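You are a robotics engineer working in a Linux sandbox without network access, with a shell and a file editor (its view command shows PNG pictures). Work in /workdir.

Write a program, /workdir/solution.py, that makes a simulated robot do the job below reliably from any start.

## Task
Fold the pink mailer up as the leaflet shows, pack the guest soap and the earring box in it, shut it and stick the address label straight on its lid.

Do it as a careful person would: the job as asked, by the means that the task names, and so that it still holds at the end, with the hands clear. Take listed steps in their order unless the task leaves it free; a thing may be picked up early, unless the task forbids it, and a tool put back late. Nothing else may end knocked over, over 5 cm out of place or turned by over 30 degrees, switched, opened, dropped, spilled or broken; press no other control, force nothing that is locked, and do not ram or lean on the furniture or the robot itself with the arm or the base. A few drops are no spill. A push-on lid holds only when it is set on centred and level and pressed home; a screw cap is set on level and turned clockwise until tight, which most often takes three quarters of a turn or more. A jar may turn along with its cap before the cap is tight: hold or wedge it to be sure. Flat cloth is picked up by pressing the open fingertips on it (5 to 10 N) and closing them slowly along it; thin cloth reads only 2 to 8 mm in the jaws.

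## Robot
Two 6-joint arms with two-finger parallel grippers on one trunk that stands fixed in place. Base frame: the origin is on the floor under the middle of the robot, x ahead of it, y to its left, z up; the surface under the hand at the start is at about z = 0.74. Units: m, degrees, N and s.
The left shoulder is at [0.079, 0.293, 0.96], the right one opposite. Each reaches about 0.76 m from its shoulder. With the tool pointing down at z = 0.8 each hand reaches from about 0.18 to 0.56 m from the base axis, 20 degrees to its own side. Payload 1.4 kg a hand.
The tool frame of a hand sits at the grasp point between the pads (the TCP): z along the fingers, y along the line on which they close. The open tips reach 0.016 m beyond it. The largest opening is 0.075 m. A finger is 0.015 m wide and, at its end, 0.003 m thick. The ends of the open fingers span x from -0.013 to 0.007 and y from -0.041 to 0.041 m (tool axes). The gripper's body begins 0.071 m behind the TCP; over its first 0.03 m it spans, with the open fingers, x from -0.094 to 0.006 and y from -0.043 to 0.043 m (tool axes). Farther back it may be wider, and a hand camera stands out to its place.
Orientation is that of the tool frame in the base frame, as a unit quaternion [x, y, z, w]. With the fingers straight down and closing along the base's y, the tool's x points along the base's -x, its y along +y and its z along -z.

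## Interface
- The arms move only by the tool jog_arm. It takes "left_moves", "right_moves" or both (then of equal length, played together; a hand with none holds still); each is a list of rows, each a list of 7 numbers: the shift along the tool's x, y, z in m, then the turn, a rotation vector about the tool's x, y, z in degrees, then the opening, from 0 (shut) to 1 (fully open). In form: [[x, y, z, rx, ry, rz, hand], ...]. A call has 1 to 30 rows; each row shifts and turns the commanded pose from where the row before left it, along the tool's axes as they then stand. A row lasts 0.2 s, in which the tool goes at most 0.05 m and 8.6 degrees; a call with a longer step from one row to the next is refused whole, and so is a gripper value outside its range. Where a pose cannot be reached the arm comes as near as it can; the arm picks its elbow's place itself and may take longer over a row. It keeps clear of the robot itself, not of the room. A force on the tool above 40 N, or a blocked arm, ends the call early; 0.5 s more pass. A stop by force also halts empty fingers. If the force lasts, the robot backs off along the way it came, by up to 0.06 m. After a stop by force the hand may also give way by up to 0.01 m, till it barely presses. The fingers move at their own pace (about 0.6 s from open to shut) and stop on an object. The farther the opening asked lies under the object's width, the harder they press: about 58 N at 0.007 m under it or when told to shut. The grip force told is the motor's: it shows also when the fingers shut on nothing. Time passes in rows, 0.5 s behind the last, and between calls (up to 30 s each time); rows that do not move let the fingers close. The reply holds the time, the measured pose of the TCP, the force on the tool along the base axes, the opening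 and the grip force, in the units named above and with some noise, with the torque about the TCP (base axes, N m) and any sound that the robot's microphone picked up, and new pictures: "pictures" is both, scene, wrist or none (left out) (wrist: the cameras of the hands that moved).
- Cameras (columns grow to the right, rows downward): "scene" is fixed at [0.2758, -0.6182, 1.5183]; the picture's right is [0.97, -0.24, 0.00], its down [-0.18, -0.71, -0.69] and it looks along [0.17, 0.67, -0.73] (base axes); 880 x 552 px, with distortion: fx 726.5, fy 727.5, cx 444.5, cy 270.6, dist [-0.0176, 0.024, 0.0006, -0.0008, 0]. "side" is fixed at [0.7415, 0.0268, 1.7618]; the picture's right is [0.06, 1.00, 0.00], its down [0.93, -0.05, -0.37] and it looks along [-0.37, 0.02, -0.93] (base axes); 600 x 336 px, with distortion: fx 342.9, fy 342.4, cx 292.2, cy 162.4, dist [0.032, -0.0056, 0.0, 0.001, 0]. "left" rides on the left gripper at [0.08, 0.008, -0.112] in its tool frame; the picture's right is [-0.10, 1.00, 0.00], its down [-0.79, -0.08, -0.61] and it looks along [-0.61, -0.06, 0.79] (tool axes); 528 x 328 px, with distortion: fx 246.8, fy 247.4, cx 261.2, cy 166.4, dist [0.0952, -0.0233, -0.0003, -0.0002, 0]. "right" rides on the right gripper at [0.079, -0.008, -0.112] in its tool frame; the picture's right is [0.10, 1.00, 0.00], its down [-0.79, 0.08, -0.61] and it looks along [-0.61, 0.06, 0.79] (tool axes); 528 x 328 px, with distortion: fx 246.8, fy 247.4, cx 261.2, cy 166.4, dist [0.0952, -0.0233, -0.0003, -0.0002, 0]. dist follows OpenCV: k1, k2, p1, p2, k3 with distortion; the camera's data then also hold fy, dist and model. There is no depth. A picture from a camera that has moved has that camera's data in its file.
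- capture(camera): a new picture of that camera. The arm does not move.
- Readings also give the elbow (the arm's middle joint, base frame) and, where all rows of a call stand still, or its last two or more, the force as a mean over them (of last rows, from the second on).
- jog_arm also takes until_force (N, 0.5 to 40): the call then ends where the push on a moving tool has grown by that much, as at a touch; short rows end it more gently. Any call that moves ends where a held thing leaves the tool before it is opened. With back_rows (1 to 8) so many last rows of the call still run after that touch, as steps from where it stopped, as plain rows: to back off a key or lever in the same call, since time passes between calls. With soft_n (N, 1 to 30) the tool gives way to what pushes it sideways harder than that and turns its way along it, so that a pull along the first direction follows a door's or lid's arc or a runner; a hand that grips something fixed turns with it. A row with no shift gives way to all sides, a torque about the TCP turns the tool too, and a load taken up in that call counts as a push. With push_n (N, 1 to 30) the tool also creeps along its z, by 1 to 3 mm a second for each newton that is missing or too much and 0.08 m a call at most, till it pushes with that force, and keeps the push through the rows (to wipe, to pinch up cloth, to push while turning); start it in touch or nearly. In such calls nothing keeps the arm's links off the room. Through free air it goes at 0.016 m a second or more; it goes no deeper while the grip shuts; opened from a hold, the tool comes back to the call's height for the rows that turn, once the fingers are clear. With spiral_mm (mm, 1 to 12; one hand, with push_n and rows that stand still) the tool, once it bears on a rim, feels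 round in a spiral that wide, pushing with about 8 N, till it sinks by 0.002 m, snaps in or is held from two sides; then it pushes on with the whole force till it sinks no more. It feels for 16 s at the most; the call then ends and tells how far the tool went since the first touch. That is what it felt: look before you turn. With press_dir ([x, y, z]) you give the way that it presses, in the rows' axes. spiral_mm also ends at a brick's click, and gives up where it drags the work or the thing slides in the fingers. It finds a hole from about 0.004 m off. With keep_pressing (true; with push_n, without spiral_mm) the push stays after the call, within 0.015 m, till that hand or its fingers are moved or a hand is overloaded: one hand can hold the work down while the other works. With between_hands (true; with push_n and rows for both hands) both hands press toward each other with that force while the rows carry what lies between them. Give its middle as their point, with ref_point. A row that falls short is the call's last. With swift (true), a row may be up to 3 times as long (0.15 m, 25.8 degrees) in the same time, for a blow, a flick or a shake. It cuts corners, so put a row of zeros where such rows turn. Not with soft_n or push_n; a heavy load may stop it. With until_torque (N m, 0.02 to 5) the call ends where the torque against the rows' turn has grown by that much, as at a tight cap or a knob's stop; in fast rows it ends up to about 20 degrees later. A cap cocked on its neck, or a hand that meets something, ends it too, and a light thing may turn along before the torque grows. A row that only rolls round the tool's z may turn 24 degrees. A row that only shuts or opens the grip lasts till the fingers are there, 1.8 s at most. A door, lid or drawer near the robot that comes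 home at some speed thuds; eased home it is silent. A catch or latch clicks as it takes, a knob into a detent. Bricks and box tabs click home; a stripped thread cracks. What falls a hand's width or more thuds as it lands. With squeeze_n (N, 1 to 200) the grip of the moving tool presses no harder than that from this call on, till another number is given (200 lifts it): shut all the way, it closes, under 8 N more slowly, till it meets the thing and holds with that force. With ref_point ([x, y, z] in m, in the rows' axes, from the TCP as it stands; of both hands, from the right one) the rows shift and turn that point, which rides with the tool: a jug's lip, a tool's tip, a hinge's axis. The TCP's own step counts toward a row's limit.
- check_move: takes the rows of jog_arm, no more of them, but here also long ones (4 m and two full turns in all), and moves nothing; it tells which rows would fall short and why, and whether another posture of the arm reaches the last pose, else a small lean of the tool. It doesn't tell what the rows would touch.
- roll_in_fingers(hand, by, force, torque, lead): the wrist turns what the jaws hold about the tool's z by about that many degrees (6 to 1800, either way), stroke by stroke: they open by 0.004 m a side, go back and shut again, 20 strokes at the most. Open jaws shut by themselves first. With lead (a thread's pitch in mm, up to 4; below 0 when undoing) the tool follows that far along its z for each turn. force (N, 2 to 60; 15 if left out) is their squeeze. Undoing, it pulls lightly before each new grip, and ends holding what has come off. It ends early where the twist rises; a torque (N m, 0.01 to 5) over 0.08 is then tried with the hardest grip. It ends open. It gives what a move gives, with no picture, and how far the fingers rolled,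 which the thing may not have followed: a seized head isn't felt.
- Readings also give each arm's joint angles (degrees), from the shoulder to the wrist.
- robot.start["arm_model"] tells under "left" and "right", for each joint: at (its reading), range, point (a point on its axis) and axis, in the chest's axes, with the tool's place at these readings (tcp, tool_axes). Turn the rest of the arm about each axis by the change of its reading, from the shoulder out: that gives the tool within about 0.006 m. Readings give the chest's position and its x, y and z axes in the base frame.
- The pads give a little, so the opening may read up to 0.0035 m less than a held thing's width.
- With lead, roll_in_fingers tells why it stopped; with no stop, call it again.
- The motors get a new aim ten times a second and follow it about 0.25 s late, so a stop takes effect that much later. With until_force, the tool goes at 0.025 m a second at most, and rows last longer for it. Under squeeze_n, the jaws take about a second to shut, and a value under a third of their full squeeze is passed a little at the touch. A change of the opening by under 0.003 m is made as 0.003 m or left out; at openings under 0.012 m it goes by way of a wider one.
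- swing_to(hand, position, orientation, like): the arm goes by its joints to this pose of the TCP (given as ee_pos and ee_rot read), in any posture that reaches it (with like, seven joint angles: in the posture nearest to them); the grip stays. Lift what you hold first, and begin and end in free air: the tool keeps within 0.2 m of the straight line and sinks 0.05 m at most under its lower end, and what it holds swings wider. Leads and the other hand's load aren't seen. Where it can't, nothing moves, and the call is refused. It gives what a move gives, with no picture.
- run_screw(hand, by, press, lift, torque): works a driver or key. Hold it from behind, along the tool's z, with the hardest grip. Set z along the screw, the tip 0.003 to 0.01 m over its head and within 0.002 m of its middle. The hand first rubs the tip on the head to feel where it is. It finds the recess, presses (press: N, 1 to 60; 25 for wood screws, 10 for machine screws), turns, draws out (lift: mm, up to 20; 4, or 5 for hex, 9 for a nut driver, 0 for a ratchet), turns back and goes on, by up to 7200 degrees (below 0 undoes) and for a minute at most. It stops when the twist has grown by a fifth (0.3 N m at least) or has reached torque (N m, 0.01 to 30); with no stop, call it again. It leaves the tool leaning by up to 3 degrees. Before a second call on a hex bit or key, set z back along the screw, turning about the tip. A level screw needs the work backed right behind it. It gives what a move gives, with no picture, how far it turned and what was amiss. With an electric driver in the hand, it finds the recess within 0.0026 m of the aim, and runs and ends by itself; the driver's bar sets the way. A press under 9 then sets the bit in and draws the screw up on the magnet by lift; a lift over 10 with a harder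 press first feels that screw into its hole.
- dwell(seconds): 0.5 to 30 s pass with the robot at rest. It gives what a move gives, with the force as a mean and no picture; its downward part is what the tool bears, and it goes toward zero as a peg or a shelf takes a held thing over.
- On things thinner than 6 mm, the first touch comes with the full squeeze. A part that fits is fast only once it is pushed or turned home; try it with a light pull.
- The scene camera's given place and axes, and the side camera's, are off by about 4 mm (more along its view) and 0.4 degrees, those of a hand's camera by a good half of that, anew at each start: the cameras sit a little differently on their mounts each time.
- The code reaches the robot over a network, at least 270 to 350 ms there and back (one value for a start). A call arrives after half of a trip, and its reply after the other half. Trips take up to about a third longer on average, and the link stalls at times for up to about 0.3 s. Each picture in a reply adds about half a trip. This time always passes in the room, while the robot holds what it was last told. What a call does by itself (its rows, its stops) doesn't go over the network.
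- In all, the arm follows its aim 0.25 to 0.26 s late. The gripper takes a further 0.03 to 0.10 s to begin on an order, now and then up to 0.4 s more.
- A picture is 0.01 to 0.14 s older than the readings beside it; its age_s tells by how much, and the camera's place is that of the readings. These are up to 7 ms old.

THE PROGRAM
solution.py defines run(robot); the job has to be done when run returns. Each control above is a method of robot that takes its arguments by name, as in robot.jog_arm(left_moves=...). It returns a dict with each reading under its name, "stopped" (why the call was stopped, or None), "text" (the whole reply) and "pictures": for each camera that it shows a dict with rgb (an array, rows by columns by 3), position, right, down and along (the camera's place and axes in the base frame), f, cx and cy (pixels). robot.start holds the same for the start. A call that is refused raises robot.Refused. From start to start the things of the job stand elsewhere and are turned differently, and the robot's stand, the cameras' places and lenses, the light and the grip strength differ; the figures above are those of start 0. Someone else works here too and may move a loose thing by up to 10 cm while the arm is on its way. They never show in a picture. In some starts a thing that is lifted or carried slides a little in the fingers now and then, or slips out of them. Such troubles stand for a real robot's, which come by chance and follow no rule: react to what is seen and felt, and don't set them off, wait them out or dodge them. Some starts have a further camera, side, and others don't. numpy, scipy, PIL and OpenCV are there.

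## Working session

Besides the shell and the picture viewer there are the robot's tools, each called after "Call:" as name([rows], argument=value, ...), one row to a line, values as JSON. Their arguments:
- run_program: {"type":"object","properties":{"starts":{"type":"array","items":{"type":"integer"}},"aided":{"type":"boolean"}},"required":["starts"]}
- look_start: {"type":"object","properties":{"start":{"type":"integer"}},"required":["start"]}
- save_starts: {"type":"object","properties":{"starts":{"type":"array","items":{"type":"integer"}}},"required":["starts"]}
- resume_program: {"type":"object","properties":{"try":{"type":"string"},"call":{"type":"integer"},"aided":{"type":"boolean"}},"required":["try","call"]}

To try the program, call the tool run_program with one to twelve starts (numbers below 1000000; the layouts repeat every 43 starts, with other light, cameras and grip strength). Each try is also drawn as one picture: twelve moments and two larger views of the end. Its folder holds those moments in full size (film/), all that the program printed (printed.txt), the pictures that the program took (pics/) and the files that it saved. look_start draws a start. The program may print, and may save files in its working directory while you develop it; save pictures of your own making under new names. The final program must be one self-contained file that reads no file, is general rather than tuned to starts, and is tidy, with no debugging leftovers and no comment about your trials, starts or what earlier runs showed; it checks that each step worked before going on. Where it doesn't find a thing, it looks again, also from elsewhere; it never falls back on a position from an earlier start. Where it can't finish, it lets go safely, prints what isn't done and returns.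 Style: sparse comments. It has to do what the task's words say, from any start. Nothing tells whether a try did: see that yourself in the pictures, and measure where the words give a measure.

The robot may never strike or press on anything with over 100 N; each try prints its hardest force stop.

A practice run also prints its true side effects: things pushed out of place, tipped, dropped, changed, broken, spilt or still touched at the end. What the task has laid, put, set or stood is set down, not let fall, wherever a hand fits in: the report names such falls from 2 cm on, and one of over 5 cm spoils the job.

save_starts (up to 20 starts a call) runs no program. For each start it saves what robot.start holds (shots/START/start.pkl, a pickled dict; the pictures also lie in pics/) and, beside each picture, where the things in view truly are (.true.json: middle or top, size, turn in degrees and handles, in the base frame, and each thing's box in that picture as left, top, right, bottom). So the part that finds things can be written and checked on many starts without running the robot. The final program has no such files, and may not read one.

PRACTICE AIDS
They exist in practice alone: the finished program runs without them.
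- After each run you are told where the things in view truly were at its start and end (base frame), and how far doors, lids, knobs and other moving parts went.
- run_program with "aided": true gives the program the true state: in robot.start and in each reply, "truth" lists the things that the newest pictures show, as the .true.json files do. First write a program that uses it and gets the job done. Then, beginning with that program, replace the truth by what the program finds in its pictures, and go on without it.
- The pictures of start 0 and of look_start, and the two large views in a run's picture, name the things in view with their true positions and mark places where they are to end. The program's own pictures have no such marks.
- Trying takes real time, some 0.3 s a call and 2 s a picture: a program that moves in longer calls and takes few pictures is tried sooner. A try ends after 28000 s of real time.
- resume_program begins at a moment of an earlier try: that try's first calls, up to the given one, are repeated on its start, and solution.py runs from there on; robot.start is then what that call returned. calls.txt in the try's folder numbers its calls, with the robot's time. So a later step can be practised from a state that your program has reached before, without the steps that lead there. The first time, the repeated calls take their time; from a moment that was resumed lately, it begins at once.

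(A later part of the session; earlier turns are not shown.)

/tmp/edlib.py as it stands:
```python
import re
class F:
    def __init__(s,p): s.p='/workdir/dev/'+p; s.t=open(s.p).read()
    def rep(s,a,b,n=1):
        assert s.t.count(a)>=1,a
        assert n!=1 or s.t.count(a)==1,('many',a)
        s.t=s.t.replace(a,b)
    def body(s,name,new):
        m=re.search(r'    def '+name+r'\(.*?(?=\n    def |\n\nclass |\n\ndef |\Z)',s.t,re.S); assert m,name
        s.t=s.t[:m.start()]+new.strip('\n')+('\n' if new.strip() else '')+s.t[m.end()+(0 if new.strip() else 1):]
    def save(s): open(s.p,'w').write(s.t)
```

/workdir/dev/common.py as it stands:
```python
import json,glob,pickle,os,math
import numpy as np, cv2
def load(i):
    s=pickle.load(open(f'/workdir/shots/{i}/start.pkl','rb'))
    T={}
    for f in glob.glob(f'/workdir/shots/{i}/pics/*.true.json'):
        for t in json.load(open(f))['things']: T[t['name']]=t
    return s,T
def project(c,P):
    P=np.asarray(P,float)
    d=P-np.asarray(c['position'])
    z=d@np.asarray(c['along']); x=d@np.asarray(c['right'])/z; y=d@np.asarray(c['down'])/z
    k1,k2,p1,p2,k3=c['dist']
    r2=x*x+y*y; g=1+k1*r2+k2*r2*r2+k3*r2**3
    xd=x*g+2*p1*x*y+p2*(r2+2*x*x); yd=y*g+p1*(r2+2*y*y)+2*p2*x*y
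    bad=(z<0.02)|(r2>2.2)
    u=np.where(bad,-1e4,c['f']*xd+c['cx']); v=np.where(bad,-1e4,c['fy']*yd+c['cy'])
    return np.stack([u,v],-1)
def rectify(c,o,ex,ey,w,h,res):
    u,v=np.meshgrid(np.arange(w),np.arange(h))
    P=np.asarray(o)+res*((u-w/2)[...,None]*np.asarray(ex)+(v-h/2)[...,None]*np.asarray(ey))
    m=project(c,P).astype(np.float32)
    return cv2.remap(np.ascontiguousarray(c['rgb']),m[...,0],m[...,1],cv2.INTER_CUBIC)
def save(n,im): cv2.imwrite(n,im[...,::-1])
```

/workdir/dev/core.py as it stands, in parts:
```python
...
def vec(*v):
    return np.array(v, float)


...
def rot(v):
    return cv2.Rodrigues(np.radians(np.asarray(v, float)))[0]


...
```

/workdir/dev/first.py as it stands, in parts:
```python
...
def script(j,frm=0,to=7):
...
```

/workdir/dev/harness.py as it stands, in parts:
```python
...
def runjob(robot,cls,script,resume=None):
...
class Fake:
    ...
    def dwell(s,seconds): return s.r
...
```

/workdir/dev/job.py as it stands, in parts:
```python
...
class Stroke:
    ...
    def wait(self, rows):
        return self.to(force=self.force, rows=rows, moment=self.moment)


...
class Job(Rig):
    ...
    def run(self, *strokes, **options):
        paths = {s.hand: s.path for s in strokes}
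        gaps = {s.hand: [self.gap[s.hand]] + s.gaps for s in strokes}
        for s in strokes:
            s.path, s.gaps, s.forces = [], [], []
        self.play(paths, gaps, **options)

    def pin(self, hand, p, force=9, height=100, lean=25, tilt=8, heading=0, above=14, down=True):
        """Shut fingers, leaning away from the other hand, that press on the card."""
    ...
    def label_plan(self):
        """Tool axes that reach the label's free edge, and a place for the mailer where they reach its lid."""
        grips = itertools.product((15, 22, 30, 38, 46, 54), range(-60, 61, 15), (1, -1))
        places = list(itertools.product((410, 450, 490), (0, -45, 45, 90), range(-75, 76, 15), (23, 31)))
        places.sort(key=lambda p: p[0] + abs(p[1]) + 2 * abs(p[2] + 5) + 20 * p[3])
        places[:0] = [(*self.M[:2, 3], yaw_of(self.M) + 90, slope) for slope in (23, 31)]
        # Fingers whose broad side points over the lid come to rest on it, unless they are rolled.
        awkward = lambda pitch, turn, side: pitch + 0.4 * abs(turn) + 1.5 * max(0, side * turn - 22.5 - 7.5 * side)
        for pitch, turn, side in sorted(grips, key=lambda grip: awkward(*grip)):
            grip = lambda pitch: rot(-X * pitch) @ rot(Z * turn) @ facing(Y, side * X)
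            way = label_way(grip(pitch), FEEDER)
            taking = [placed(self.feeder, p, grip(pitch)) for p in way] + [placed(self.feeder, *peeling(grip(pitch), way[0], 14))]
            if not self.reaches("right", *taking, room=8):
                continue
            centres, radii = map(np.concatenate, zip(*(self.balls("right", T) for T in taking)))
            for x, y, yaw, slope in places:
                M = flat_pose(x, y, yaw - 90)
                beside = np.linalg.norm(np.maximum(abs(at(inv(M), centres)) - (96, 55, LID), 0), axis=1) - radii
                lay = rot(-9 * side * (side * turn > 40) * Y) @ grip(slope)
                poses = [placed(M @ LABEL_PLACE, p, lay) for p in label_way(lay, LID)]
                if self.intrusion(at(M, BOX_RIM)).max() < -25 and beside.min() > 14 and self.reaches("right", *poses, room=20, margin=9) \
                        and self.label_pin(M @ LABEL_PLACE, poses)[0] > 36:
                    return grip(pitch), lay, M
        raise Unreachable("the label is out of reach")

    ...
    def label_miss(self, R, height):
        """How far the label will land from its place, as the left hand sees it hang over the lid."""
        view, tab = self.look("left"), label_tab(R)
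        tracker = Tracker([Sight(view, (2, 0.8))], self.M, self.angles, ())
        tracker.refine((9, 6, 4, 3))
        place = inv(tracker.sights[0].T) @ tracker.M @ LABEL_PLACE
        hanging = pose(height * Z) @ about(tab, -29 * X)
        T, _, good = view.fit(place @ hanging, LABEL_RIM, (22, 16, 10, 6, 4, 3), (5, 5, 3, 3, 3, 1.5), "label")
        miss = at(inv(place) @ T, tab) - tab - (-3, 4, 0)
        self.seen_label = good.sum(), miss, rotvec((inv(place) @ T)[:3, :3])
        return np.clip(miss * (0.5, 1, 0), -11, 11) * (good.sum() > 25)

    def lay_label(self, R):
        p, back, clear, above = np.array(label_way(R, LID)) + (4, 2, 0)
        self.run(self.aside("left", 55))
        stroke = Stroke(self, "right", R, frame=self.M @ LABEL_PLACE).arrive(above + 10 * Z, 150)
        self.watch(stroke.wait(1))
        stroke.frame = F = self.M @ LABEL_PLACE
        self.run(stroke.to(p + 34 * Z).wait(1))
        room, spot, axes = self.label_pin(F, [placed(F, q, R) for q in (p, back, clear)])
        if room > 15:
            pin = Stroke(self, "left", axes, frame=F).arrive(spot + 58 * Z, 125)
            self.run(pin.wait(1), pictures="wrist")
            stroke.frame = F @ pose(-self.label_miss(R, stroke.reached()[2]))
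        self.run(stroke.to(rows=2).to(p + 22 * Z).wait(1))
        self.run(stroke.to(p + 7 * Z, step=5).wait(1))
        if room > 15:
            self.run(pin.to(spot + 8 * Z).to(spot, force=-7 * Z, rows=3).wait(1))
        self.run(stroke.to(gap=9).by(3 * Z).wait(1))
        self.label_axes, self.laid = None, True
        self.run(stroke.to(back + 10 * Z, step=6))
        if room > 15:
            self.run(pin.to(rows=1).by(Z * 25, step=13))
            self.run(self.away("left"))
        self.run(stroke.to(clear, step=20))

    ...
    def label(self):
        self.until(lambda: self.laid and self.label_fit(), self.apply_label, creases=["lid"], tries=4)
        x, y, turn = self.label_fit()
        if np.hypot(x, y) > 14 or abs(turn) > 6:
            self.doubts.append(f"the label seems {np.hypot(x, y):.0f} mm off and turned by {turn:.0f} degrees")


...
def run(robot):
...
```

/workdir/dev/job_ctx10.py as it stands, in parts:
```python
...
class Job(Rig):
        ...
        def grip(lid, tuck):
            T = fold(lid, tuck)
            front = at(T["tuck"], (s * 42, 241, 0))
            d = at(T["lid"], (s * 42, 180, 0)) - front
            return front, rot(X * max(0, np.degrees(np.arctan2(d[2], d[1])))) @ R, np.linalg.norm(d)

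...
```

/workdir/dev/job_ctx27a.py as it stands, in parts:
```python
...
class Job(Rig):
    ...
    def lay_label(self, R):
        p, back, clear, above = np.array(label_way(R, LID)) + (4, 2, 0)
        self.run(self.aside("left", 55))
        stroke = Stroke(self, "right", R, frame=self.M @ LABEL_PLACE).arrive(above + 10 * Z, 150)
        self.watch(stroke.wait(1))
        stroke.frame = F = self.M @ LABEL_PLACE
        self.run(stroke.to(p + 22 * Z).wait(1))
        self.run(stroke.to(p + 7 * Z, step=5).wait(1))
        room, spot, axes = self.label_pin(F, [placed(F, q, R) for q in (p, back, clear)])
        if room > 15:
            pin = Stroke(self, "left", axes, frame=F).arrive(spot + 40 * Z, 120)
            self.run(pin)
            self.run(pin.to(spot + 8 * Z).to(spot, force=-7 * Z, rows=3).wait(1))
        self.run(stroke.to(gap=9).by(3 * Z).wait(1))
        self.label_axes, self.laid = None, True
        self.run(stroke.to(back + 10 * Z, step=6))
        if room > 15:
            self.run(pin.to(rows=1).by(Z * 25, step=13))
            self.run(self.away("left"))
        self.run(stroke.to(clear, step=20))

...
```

```bash
cd /workdir; python3 - <<'E'
import sys; sys.path.insert(0,'/tmp')
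from edlib import *
j=F('job.py')
j.rep('''            self.run(pin.wait(1), pictures="wrist")
            stroke.frame''','''            self.run(pin)
            self.reply = self.robot.dwell(seconds=3)
            stroke.frame''')
j.rep("- tab - (-3, 4, 0)","- tab - (-6, 3, 0)")
j.rep('''                lay = rot(-9 * side * (side * turn > 40) * Y) @ grip(slope)
''','''                lay = rot(side * (side * turn > 40) * vec(0, -9, 5)) @ grip(slope)
''')
j.rep('''        # Fingers whose broad side points over the lid come to rest on it, unless they are rolled.
''','''        # Fingers whose broad side points over the lid come to rest on it unless they are rolled, which skews the label.
''')
j.save()
E
sed -n '/^def runjob/,$p' dev/harness.py | cut -c1-220; grep -n "## shut" -B2 -A2 runs/072_start352/log.txt runs/072_start375/log.txt | cut -c1-110
```

```text
def runjob(robot,cls,script,resume=None):
    p=Proxy(robot,resume[1] if resume else 0)
    if resume:
        j=cls.__new__(cls); j.__dict__.update(pickle.loads(pickle.load(open(f'/workdir/runs/{resume[0]}/states.pkl','rb'))[resume[1]])); j.robot=p; j.reply=robot.start
        if 'left_ee_pos' not in j.reply: j.reply=p.last=[e for e in pickle.load(open(f'/workdir/runs/{resume[0]}/log.pkl','rb')) if e['n']==resume[1]][0]
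    else: j=cls(p)
    p.job=j
    if isinstance(robot,Fake): robot.proxy=p
    try: script(j)
    except Exception:
        p.say(traceback.format_exc()[-900:])
        if isinstance(robot,Fake): traceback.print_exc()
    p.close()
class Fake:
    "arms follow the rows exactly; reports reach and arm-arm clearance"
    class Refused(Exception): pass
    worst=(999,); warn=24
    def __init__(s,start,resume=None):
        st,T=common.load(start%43); s.start=dict(st); s.pics=st['pictures']; rig=Rig(s); s.arms=rig.arms; s.T=dict(rig.aim); s.n=0
        if resume:
            s.start=dict([e for e in pickle.load(open(f'/workdir/runs/{resume[0]}/log.pkl','rb')) if e['n']==resume[1]][0]); s.n=resume[1]
            S=pickle.loads(pickle.load(open(f'/workdir/runs/{resume[0]}/states.pkl','rb'))[resume[1]]); s.T=dict(S['aim']); s.arms=S['arms']
        s.r={k:v for k,v in s.start.items() if k.startswith(HANDS) and 'reach' not in k}; s.r.update(clock=0,pictures={},stopped=None); s.trace=[]
    def jog_arm(s,**k):
        r=dict(s.r); s.n+=1; n=max(len(k.get(h+'_moves',[])) for h in HANDS); q={h:np.array(r[h+'_joint angles'])[Arm.JOINTS] for h in HANDS}; worst=(999,); assert 0<n<=30
        for i in range(n):
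            for h in HANDS:
                if h+'_moves' not in k: continue
                row=np.array(k[h+'_moves'][i]); assert np.linalg.norm(row[:3])<=0.05 and (np.linalg.norm(row[3:6])<=8.6),row
                s.T[h]=s.T[h]@nudge(row[:6]*[1000,1000,1000,1,1,1]); r[h+'_width']=row[6]*0.075
                try: q[h]=s.arms[h].joints_for(s.T[h],q[h],-0.3) if not s.arms[h].error.any() else s.arms[h].solve(s.T[h],q[h])
                except Unreachable: print('SHORT',s.n,i,h,q[h])
            gap={h:r[h+'_width']*1000 for h in HANDS}; worst=min(worst,clearance(s.arms,q,gap)+(i,),room_gap(s.arms,q,gap,getattr(getattr(s,'proxy',None),'job',None))+(i,)); s.trace.append((s.n,dict(q),gap))
        s.worst=min(s.worst,worst)
        if worst[0]<s.warn: print("call",getattr(getattr(s,"proxy",None),"n",s.n-1)+1,'clearance',worst)
        for h in HANDS: r[h+'_joint angles']=np.insert(q[h],2,0); r[h+'_ee_pos']=s.T[h][:3,3]/1000; r[h+'_ee_rot']=Rotation.from_matrix(s.T[h][:3,:3]).as_quat()
        r['clock']+=0.2*n+0.9; s.r=r; return r
    def capture(s,camera): return {'pictures':{camera:s.pics.get(camera,s.pics['scene'])}}
    def dwell(s,seconds): return s.r
    def swing_to(s,**k): return s.r
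runs/072_start352/log.txt-366-272 843s retreat:309 l[-172.8  -85.   198.6] F[0 3 1] w0.0 r[186.3 -55.7 191.9] 
runs/072_start352/log.txt-367-   seeF 0.69 0.3s [-2 -3  1] RT:81/94 RI:99/85
runs/072_start352/log.txt:368:## shut 843s [410.8  22. ] -95
runs/072_start352/log.txt-369-273 848s slide:1120 l[-103.2   -5.    52.9] F[-8  0  7] w0.0 r[96.7 -4.5 46.3] F
runs/072_start352/log.txt-370-274 851s slide:1133 l[-102.1   -0.2   53.1] F[-7  6  6] w0.0 r[97.2 -3.5 46.3] F
--
runs/072_start375/log.txt-288-212 682s retreat:309 l[-174.1  -82.6  200.3] F[0 4 1] w0.0 r[186.1 -60.  192.7] 
runs/072_start375/log.txt-289-   seeF 0.66 0.4s [ 0 -6  1]
runs/072_start375/log.txt:290:## shut 682s [404.1   9.9] -94
runs/072_start375/log.txt-291-213 686s slide:1120 l[-100.9   -4.9   54.7] F[-8 -4  6] w0.0 r[95.5 -3.3 49.6] F
runs/072_start375/log.txt-292-214 689s slide:1133 l[-97.9   0.1  55.3] F[-8 -6  3] w0.0 r[97.6 -0.3 49.8] F[ 8
```

```bash
cd /workdir; python3 dev/show.py 072_start352 238-272 | cut -c1-190; cat > solution.py <<'E'
import sys; sys.path.insert(0,'/workdir/dev')
from first import *
class J(Dev,Job): FORCE=('shut','label'); HELP=False
def run(robot): runjob(robot,J,lambda j:script(j,6),resume=('072_start352',272))
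E
```

```text
== 072_start352

238 712s slide:1143 l[-117 -19 49] F[2 4 -2] w0 r[117 -18 43] F[-4 3 -2] w0 M(-2,22,0) 
239 715s retreat:309 M(-2,22,0)  | seeF 0.93 0.0s [-1  0  1]
240 720s watch:259 l[-178 -86 198] F[1 -3 -1] w0 r[89 -28 73] F[2 -3 1] w0 M(-2,18,-0) L=0 | see 0.95 0.0s [-2  0  1]
241 722s pin_wall:813 r[80 -26 64] F[6 -2 14] w0 M(-7,21,-1) soap(-44,10,12,-90,t0) box(22,7,12,-94,t0) RI=91 RT=88
242 724s pin_wall:814 r[81 -28 63] F[3 1 17] w0 M(-7,21,-1) RI=85 RT=94
243 728s watch:259 l[27 30 142] F[1 3 6] w56 M(-7,21,-1) L=6 T=115
245 733s locate:244 l[27 31 142] F[0 3 5] w56 r[81 -28 63] F[4 1 17] w0 M(-7,21,-1)  | see 0.58 0.9s [-1 -2  1] RT:81/94 RI:99/85
248 738s shut_lid:861 l[30 23 119] F[3 4 1] w56 r[86 -30 62] F[8 0 24] w0 M(-3,19,1) soap(-40,8,12,-90,t0) box(27,5,12,-93,t0) L=2
249 744s shut_lid:867 l[30 -10 92] F[-5 1 7] w51 r[85 -30 62] F[6 1 23] w0 M(-4,16,2) soap(-41,3,12,-88,t0) box(25,4,12,-92,t0) L=38
250 751s shut_lid:871 l[33 47 228] F[-2 -8 -3] w56 r[84 -29 62] F[7 -1 24] w0 M(-5,15,3) soap(-42,2,12,-88,t0) box(24,3,12,-91,t0) L=8 T=52
TROUBLE the lid caught on its way down ['close_lid:932', 'shut_lid:872']
251 756s retreat:309 M(-2,14,2) soap(-39,2,12,-88,t0) box(28,2,12,-92,t0)  | seeF 0.93 0.4s [-1  2  1] RT:81/94 RI:99/85
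252 761s watch:259 l[-177 -82 198] F[0 3 1] w0 r[88 -28 74] F[0 0 2] w0 M(-1,17,-0) RBE=89 | see 0.97 0.0s [-2  0  1] RT:81/94 RI:99/85
253 764s pin_wall:813 r[82 -26 64] F[4 -1 14] w0 M(-4,20,-1) soap(-42,8,12,-90,t0) box(24,6,12,-94,t0) 
254 765s pin_wall:814 r[82 -28 63] F[3 2 17] w0 M(-5,20,-1) soap(-43,8,12,-90,t0) 
255 770s watch:259 l[27 27 140] F[0 1 6] w56 M(-5,20,-1) L=19 T=115
257 775s locate:244 l[27 27 140] F[0 0 6] w56 r[82 -28 63] F[5 0 16] w0 M(-5,20,-1)  | see 0.29 0.8s [ 4 -2  1] RT:81/94 L:14/19 RI:99/85
260 778s shut_lid:861 l[27 6 118] F[1 1 5] w57 r[82 -29 62] F[3 1 19] w0 M(-5,20,-1) L=36
261 785s shut_lid:867 l[29 -26 78] F[-4 -4 6] w42 r[82 -29 62] F[3 2 19] w0 M(-5,20,-1) soap(-43,9,12,-90,t0) L=71
262 790s shut_lid:877 l[32 -33 71] F[-2 0 6] w62 r[81 -27 63] F[2 -1 17] w0 M(-5,24,-3) soap(-42,12,12,-92,t0) box(24,8,12,-95,t0) F=89 L=85 T=94
263 799s shut_lid:878 l[32 -33 70] F[0 1 6] w62 r[81 -27 63] F[3 -1 17] w0 M(-5,24,-3) 
264 802s shut_lid:880 l[-8 -57 180] F[1 0 -2] w62 M(-5,24,-3) 
265 805s shut_lid:881 r[101 -25 80] F[-2 5 -2] w0 M(-5,24,-3) 
266 809s retreat:309 M(-5,24,-3)  | seeF 0.84 0.4s [-4 -2  1] RT:81/94 RI:99/85
267 812s press_lid:887 l[-51 -33 93] F[-1 -1 3] w0 r[48 -35 88] F[0 0 1] w0 M(1,20,-0) 
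268 815s press_lid:891 l[-52 -35 67] F[0 0 1] w0 r[50 -38 64] F[3 0 12] w0 M(1,20,-0) L=92
269 817s press_lid:892 l[-56 -38 64] F[4 3 5] w0 r[52 -40 62] F[1 -2 17] w0 M(1,20,-0) 
270 838s press_lid:894 l[-57 -39 64] F[2 1 3] w0 r[51 -40 62] F[1 -2 17] w0 M(1,20,-0) box(30,7,12,-93,t0) 
271 841s press_lid:897 l[-54 -34 122] F[1 1 -3] w0 r[49 -39 114] F[1 0 -2] w0 M(1,20,-0) 
272 843s retreat:309 M(1,20,-0)  | seeF 0.69 0.3s [-2 -3  1] RT:81/94 RI:99/85
## shut 843s [410.8  22. ] -95
```

Call:
resume_program(try="072_start352", call=272, aided=true)

```text
start 352: the program ran to its end; ended at 946 s after 35 calls; force stops 0; side effects: none; picture: runs/073_start352/film.png
truly, at the start (base frame, m): pink mailer middle [0.346, -0.045, 0.741], turned 111.0 degrees; guest soap middle [0.435, 0.188, 0.749], turned 100.0 degrees; pink mailer inside top [0.342, -0.047, 0.743], turned 111.0 degrees; earring box middle [0.292, 0.264, 0.749], turned 130.0 degrees; address label middle [0.271, -0.424, 0.815], turned -118.0 degrees; pink mailer right wall top middle [0.29, 0.102, 0.741], turned to -0.0 degrees (shut 90.0, open 0.0); pink mailer right outer wall middle [0.302, 0.07, 0.741], turned to -0.0 degrees (shut 90.0, open 0.0); pink mailer right inner wall middle [0.278, 0.133, 0.741], turned to -0.0 degrees (shut 90.0, open 0.0); pink mailer right back ear middle [0.231, 0.031, 0.741], turned to 0.0 degrees (shut 90.0, open 0.0); pink mailer right front ear middle [0.381, 0.088, 0.741], turned to -0.0 degrees (shut 90.0, open 0.0); pink mailer left back ear middle [0.311, -0.179, 0.741], turned to 0.0 degrees (shut 90.0, open 0.0); pink mailer right lid wing middle [0.157, -0.006, 0.741], turned to 0.0 degrees (shut 90.0, open 0.0); pink mailer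 left lid wing middle [0.231, -0.201, 0.741], turned to 0.0 degrees (shut 90.0, open 0.0); pink mailer back wall middle [0.269, -0.075, 0.741], turned to -0.0 degrees (shut 90.0, open 0.0); pink mailer left outer wall middle [0.39, -0.161, 0.741], turned to -0.0 degrees (shut 90.0, open 0.0); pink mailer front wall middle [0.422, -0.016, 0.741], turned to 0.0 degrees (shut 90.0, open 0.0)
truly, at the end (base frame, m): pink mailer middle [0.439, 0.006, 0.741], turned -57.0 degrees; guest soap middle [0.422, 0.042, 0.752], turned -146.0 degrees; address label middle [0.441, -0.019, 0.801], turned -60.0 degrees; pink mailer left wall top middle [0.39, 0.082, 0.803], turned to 78.8 degrees (shut 90.0, open 0.0); pink mailer left back ear middle [0.414, 0.097, 0.77], turned to 89.5 degrees (shut 90.0, open 0.0); pink mailer left outer wall middle [0.389, 0.085, 0.772], turned to 89.7 degrees (shut 90.0, open 0.0); pink mailer left inner wall middle [0.392, 0.079, 0.774], turned to 100.4 degrees (shut 90.0, open 0.0); pink mailer left lid wing middle [0.398, 0.072, 0.778], turned to 102.1 degrees (shut 90.0, open 0.0); pink mailer right wall top middle [0.488, -0.07, 0.802], turned to 93.5 degrees (shut 90.0, open 0.0); pink mailer left front ear middle [0.366, 0.066, 0.771], turned to 89.5 degrees (shut 90.0, open 0.0); pink mailer right lid wing middle [0.482, -0.058, 0.778], turned to 103.1 degrees (shut 90.0, open 0.0); pink mailer front wall middle [0.395, -0.022, 0.772], turned to 89.3 degrees (shut 90.0, open 0.0); pink mailer right outer wall middle [0.489, -0.073, 0.772], turned to 89.6 degrees (shut 90.0, open 0.0); pink mailer right inner wall middle [0.486, -0.067, 0.772], turned to 85.8 degrees (shut 90.0, open 0.0); pink mailer tuck flap middle [0.398, -0.02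, 0.771], turned to 88.1 degrees (shut 90.0, open 0.0); pink mailer lid middle [0.439, 0.006, 0.8], turned to 91.5 degrees (shut 90.0, open 0.0)
truly, parts that move: pink mailer right wall top turns from 90 (shut) to 0 (open) degrees: -0 at the start, -0 to 98.7 on the way, 93.5 at the end; pink mailer right outer wall turns from 90 (shut) to 0 (open) degrees: -0 at the start, -0 to 90.5 on the way, 89.6 at the end; pink mailer right inner wall turns from 90 (shut) to 0 (open) degrees: -0 at the start, -0 to 109.7 on the way, 85.8 at the end; pink mailer right back ear turns from 90 (shut) to 0 (open) degrees: 0 at the start, 0 to 172 on the way, 89.5 at the end; pink mailer right front ear turns from 90 (shut) to 0 (open) degrees: -0 at the start, -53.1 to 172 on the way, 89.6 at the end; pink mailer left back ear turns from 90 (shut) to 0 (open) degrees: 0 at the start, 0 to 172 on the way, 89.5 at the end; pink mailer right lid wing turns from 90 (shut) to 0 (open) degrees: 0 at the start, -1 to 172 on the way, 103.1 at the end; pink mailer left lid wing turns from 90 (shut) to 0 (open) degrees: 0 at the start, -0.1 to 172 on the way, 102.1 at the end
```

```bash
cd /workdir && cat solution.py && ls runs | tail -5 && grep -n -i "label\|TROUBLE\|STOP" runs/073_start352/log.txt | tail -30; python3 /tmp/lab.py 073; python3 /tmp/held5.py 073
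```

```text
import sys; sys.path.insert(0,'/workdir/dev')
from first import *
class J(Dev,Job): FORCE=('shut','label'); HELP=False
def run(robot): runjob(robot,J,lambda j:script(j,6),resume=('072_start352',272))
072_start373
072_start375
072_start399
073_start352
zz
12:280 868s take_label:1411 r[ 221.3 -341.6   72.1] F[0 0 2] w32.0 M(11,16,0) F=89 LBE=90 LFE=90 LI=100 LT=79 LW=90 LWg=102 RFE=90 RT=94 RW=90
13:281 870s take_label:1412 r[ 249.3 -358.8   73.8] F[-2  2 -2] w32.0 M(11,16,0) label(272,-375,75,-61,t0) feeder(315,-351,37,-61,t0) B=91 LBE=90 LFE=90 LI=100 LT=79 LW=90 LWg=102 L=92 RFE=90 RT=94
14:282 872s take_label:1415 r[ 246.4 -357.5   79.7] F[ 1  3 -3] w20.0 M(11,16,0) label(272,-375,80,-61,t0) B=91 LBE=90 LFE=90 LI=100 LT=79 LW=90 LWg=102 L=92 RFE=90 RT=94
15:283 875s take_label:1417 r[ 247.4 -358.3   82.2] F[ 0  3 -1] w0.4 M(11,16,0) label(274,-376,84,-61,t0) B=91 LBE=90 LFE=90 LI=100 LT=79 LW=90 LWg=102 L=92 RFE=90 RT=94
16:284 878s take_label:1418 r[ 249.4 -360.2   86.4] F[-5  5  5] w0.2 M(11,16,0) label(277,-379,90,-61,t0) B=91 LBE=90 LFE=90 LI=100 LT=79 LW=90 LWg=102 L=92 RFE=90 RT=94
17:285 880s take_label:1420 r[ 254.7 -365.2   97. ] F[ 0  0 -2] w0.2 M(11,16,0) label(284,-378,94,-46,t30) B=91 F=89 LBE=90 LFE=90 LI=100 LT=79 LW=90 LWg=102 L=92 RFE=90
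18:286 883s take_label:1423 r[ 241.7 -359.4  130.2] F[ 2 -3  2] w0.2 M(11,16,0) label(261,-381,113,-66,t50) B=91 LBE=90 LFE=90 LI=100 LT=79 LW=90 LWg=102 L=92 RFE=90 RT=94
19:287 887s lay_label:1451 l[-239.4   67.9  199. ] F[-1 -4 -1] w0.0 M(11,16,0) B=91 F=89 LBE=90 LFE=90 LI=100 LT=79 LW=90 LWg=102 L=92 RFE=90
20:288 890s watch:259 r[ -3.4 -22.3 132. ] F[ 2 -2  1] w0.2 M(11,16,0) label(24,-13,116,-8,t28) B=91 F=89 LFE=90 LI=100 LT=79 LW=90 LWg=102 L=92 RT=94 RWg=103 T=88
23:290 893s lay_label:1455 r[ -3.7 -22.4 111.7] F[ 2 -1  1] w0.2 M(12,16,1) label(26,-12,95,-8,t28) B=91 F=89 LFE=90 LI=100 LT=79 LW=90 LWg=102 L=92 RT=94 RWg=103 T=88
24:291 896s lay_label:1459 l[ 22.4  20.5 127.5] F[-6 -5 -1] w0.0 M(12,16,1) B=91 F=89 LFE=90 LI=100 LT=79 LW=90 LWg=102 L=92 RT=94 RWg=103 T=88
25:292 900s lay_label:1460 l[ 22.5  20.6 127.6] F[-4 -3  0] w0.0 r[ -3.6 -22.3 111.6] F[ 1 -1  2] w0.2 M(12,16,1) B=91 F=89 LFE=90 LI=100 LT=79 LW=90 LWg=102 L=92 RT=94 RWg=103 T=88
27:   label miss [ 0. -0.  0.] 113.52895932386679 25 [  9.6  -8.2 111.2] [-24.2   1.2  -1.9]
28:294 902s lay_label:1462 r[ -4.1 -21.5  99.9] F[ 4 -2  2] w0.2 M(12,16,1) label(25,-11,85,-8,t27) B=91 F=89 LFE=90 LI=100 LT=79 LW=90 LWg=102 L=92 RT=94 RWg=103 T=88
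29:295 904s lay_label:1463 r[ -3.7 -21.9  85.1] F[ 3 -2  2] w0.2 M(12,16,1) label(27,-8,78,-3,t23) B=91 F=89 LFE=90 LI=100 LT=79 LW=90 LWg=102 L=91 RT=94 RWg=103 T=88
30:296 907s lay_label:1465 l[19.1 22.2 66.4] F[2 0 6] w0.0 M(12,16,1) label(27,-8,78,-2,t23) B=91 F=89 LFE=90 LT=79 LWg=102 L=92 RBE=90 RI=86 RT=94 RWg=103 T=88
31:297 909s lay_label:1466 r[ -2.9 -22.7  84.5] F[-3  3 -3] w8.5 M(12,16,1) label(28,-9,78,-3,t3) B=91 F=89 LFE=90 LT=79 LWg=102 L=92 RBE=90 RI=86 RT=94 RWg=103 T=88
32:298 912s lay_label:1468 r[-28.7 -41.1  87. ] F[ 4 -2  1] w8.5 M(12,16,1) label(25,-11,69,-3,t9) B=91 F=89 LFE=90 LI=100 LT=79 LWg=102 L=92 RI=86 RT=94 RWg=103 T=88
33:299 913s lay_label:1470 l[23.3 24.7 88.6] F[ 1 -1 -1] w0.0 M(12,16,1) label(26,-12,61,-3,t3) B=91 F=89 LFE=90 LI=100 LT=79 LW=90 LWg=102 L=92 RT=94 RWg=103 T=88
34:300 917s lay_label:1471 l[-314.4  115.   170.8] F[2 4 1] w75.1 M(12,16,1) B=91 F=89 LBE=90 LFE=90 LI=100 LT=79 LW=90 LWg=102 L=92 RWg=103 T=88
35:301 918s lay_label:1472 r[-37.9 -49.7 113.1] F[ 0  2 -2] w8.5 M(12,16,1) B=91 F=89 LBE=90 LFE=90 LI=100 LT=79 LW=90 LWg=102 L=92 RWg=103 T=88
38:303 926s smooth_label:1475 r[ 251.  -240.2  167.1] F[2 2 1] w75.1 M(11,16,0) B=91 F=89 LBE=90 LFE=90 LI=100 LT=79 LW=90 LWg=102 L=92 RFE=90
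39:304 933s smooth_label:1482 l[50.1 -0.5 71.8] F[-7 -3  0] w0.0 M(11,16,0) B=91 F=89 LWg=102 L=92 RBE=90 RFE=90 RI=86 RT=94 RW=90 RWg=103 T=88
40:305 940s smooth_label:1482 l[-5.7  2.9 75.8] F[ 4  2 -1] w0.0 M(11,16,0) soap(-37,5,12,-89,t0) B=91 F=89 LBE=90 LFE=90 LI=100 LT=79 LW=90 LWg=102 L=92 RWg=103 T=88
41:306 943s smooth_label:1482 l[ 24.6   3.6 115.1] F[ 0 -1 -2] w0.0 M(11,16,0) B=91 F=89 LT=79 L=92 RBE=90 RFE=90 RI=86 RT=94 RW=90 RWg=103 T=88
44:   find label 0.84 [ 0 -2  0]
45:   label fit [  4.4 -13.7  -2.7] true [  4.4 -11.7  -3.1]
46:   find label 0.84 [ 0 -2  0]
47:   label fit [  4.4 -13.7  -2.7] true [  4.4 -11.7  -3.1]
48:## labelled 946s [419.1   6.6] -57
352 z[ 0.7  0.6 -0.4] x1 Merr4,-0 (2,-13,-8)tip2,-4 (2,-12,-8)tip2,-4 (2,-11,-8)tip2,-3 (3,-8,-3)tip2,-4 (4,-9,-3) (2,-12,-3)
352 [ 0. -0.  0.] 24 [ 10.2  -8.9 111.1] [-23.   -0.6  -0.7]
```

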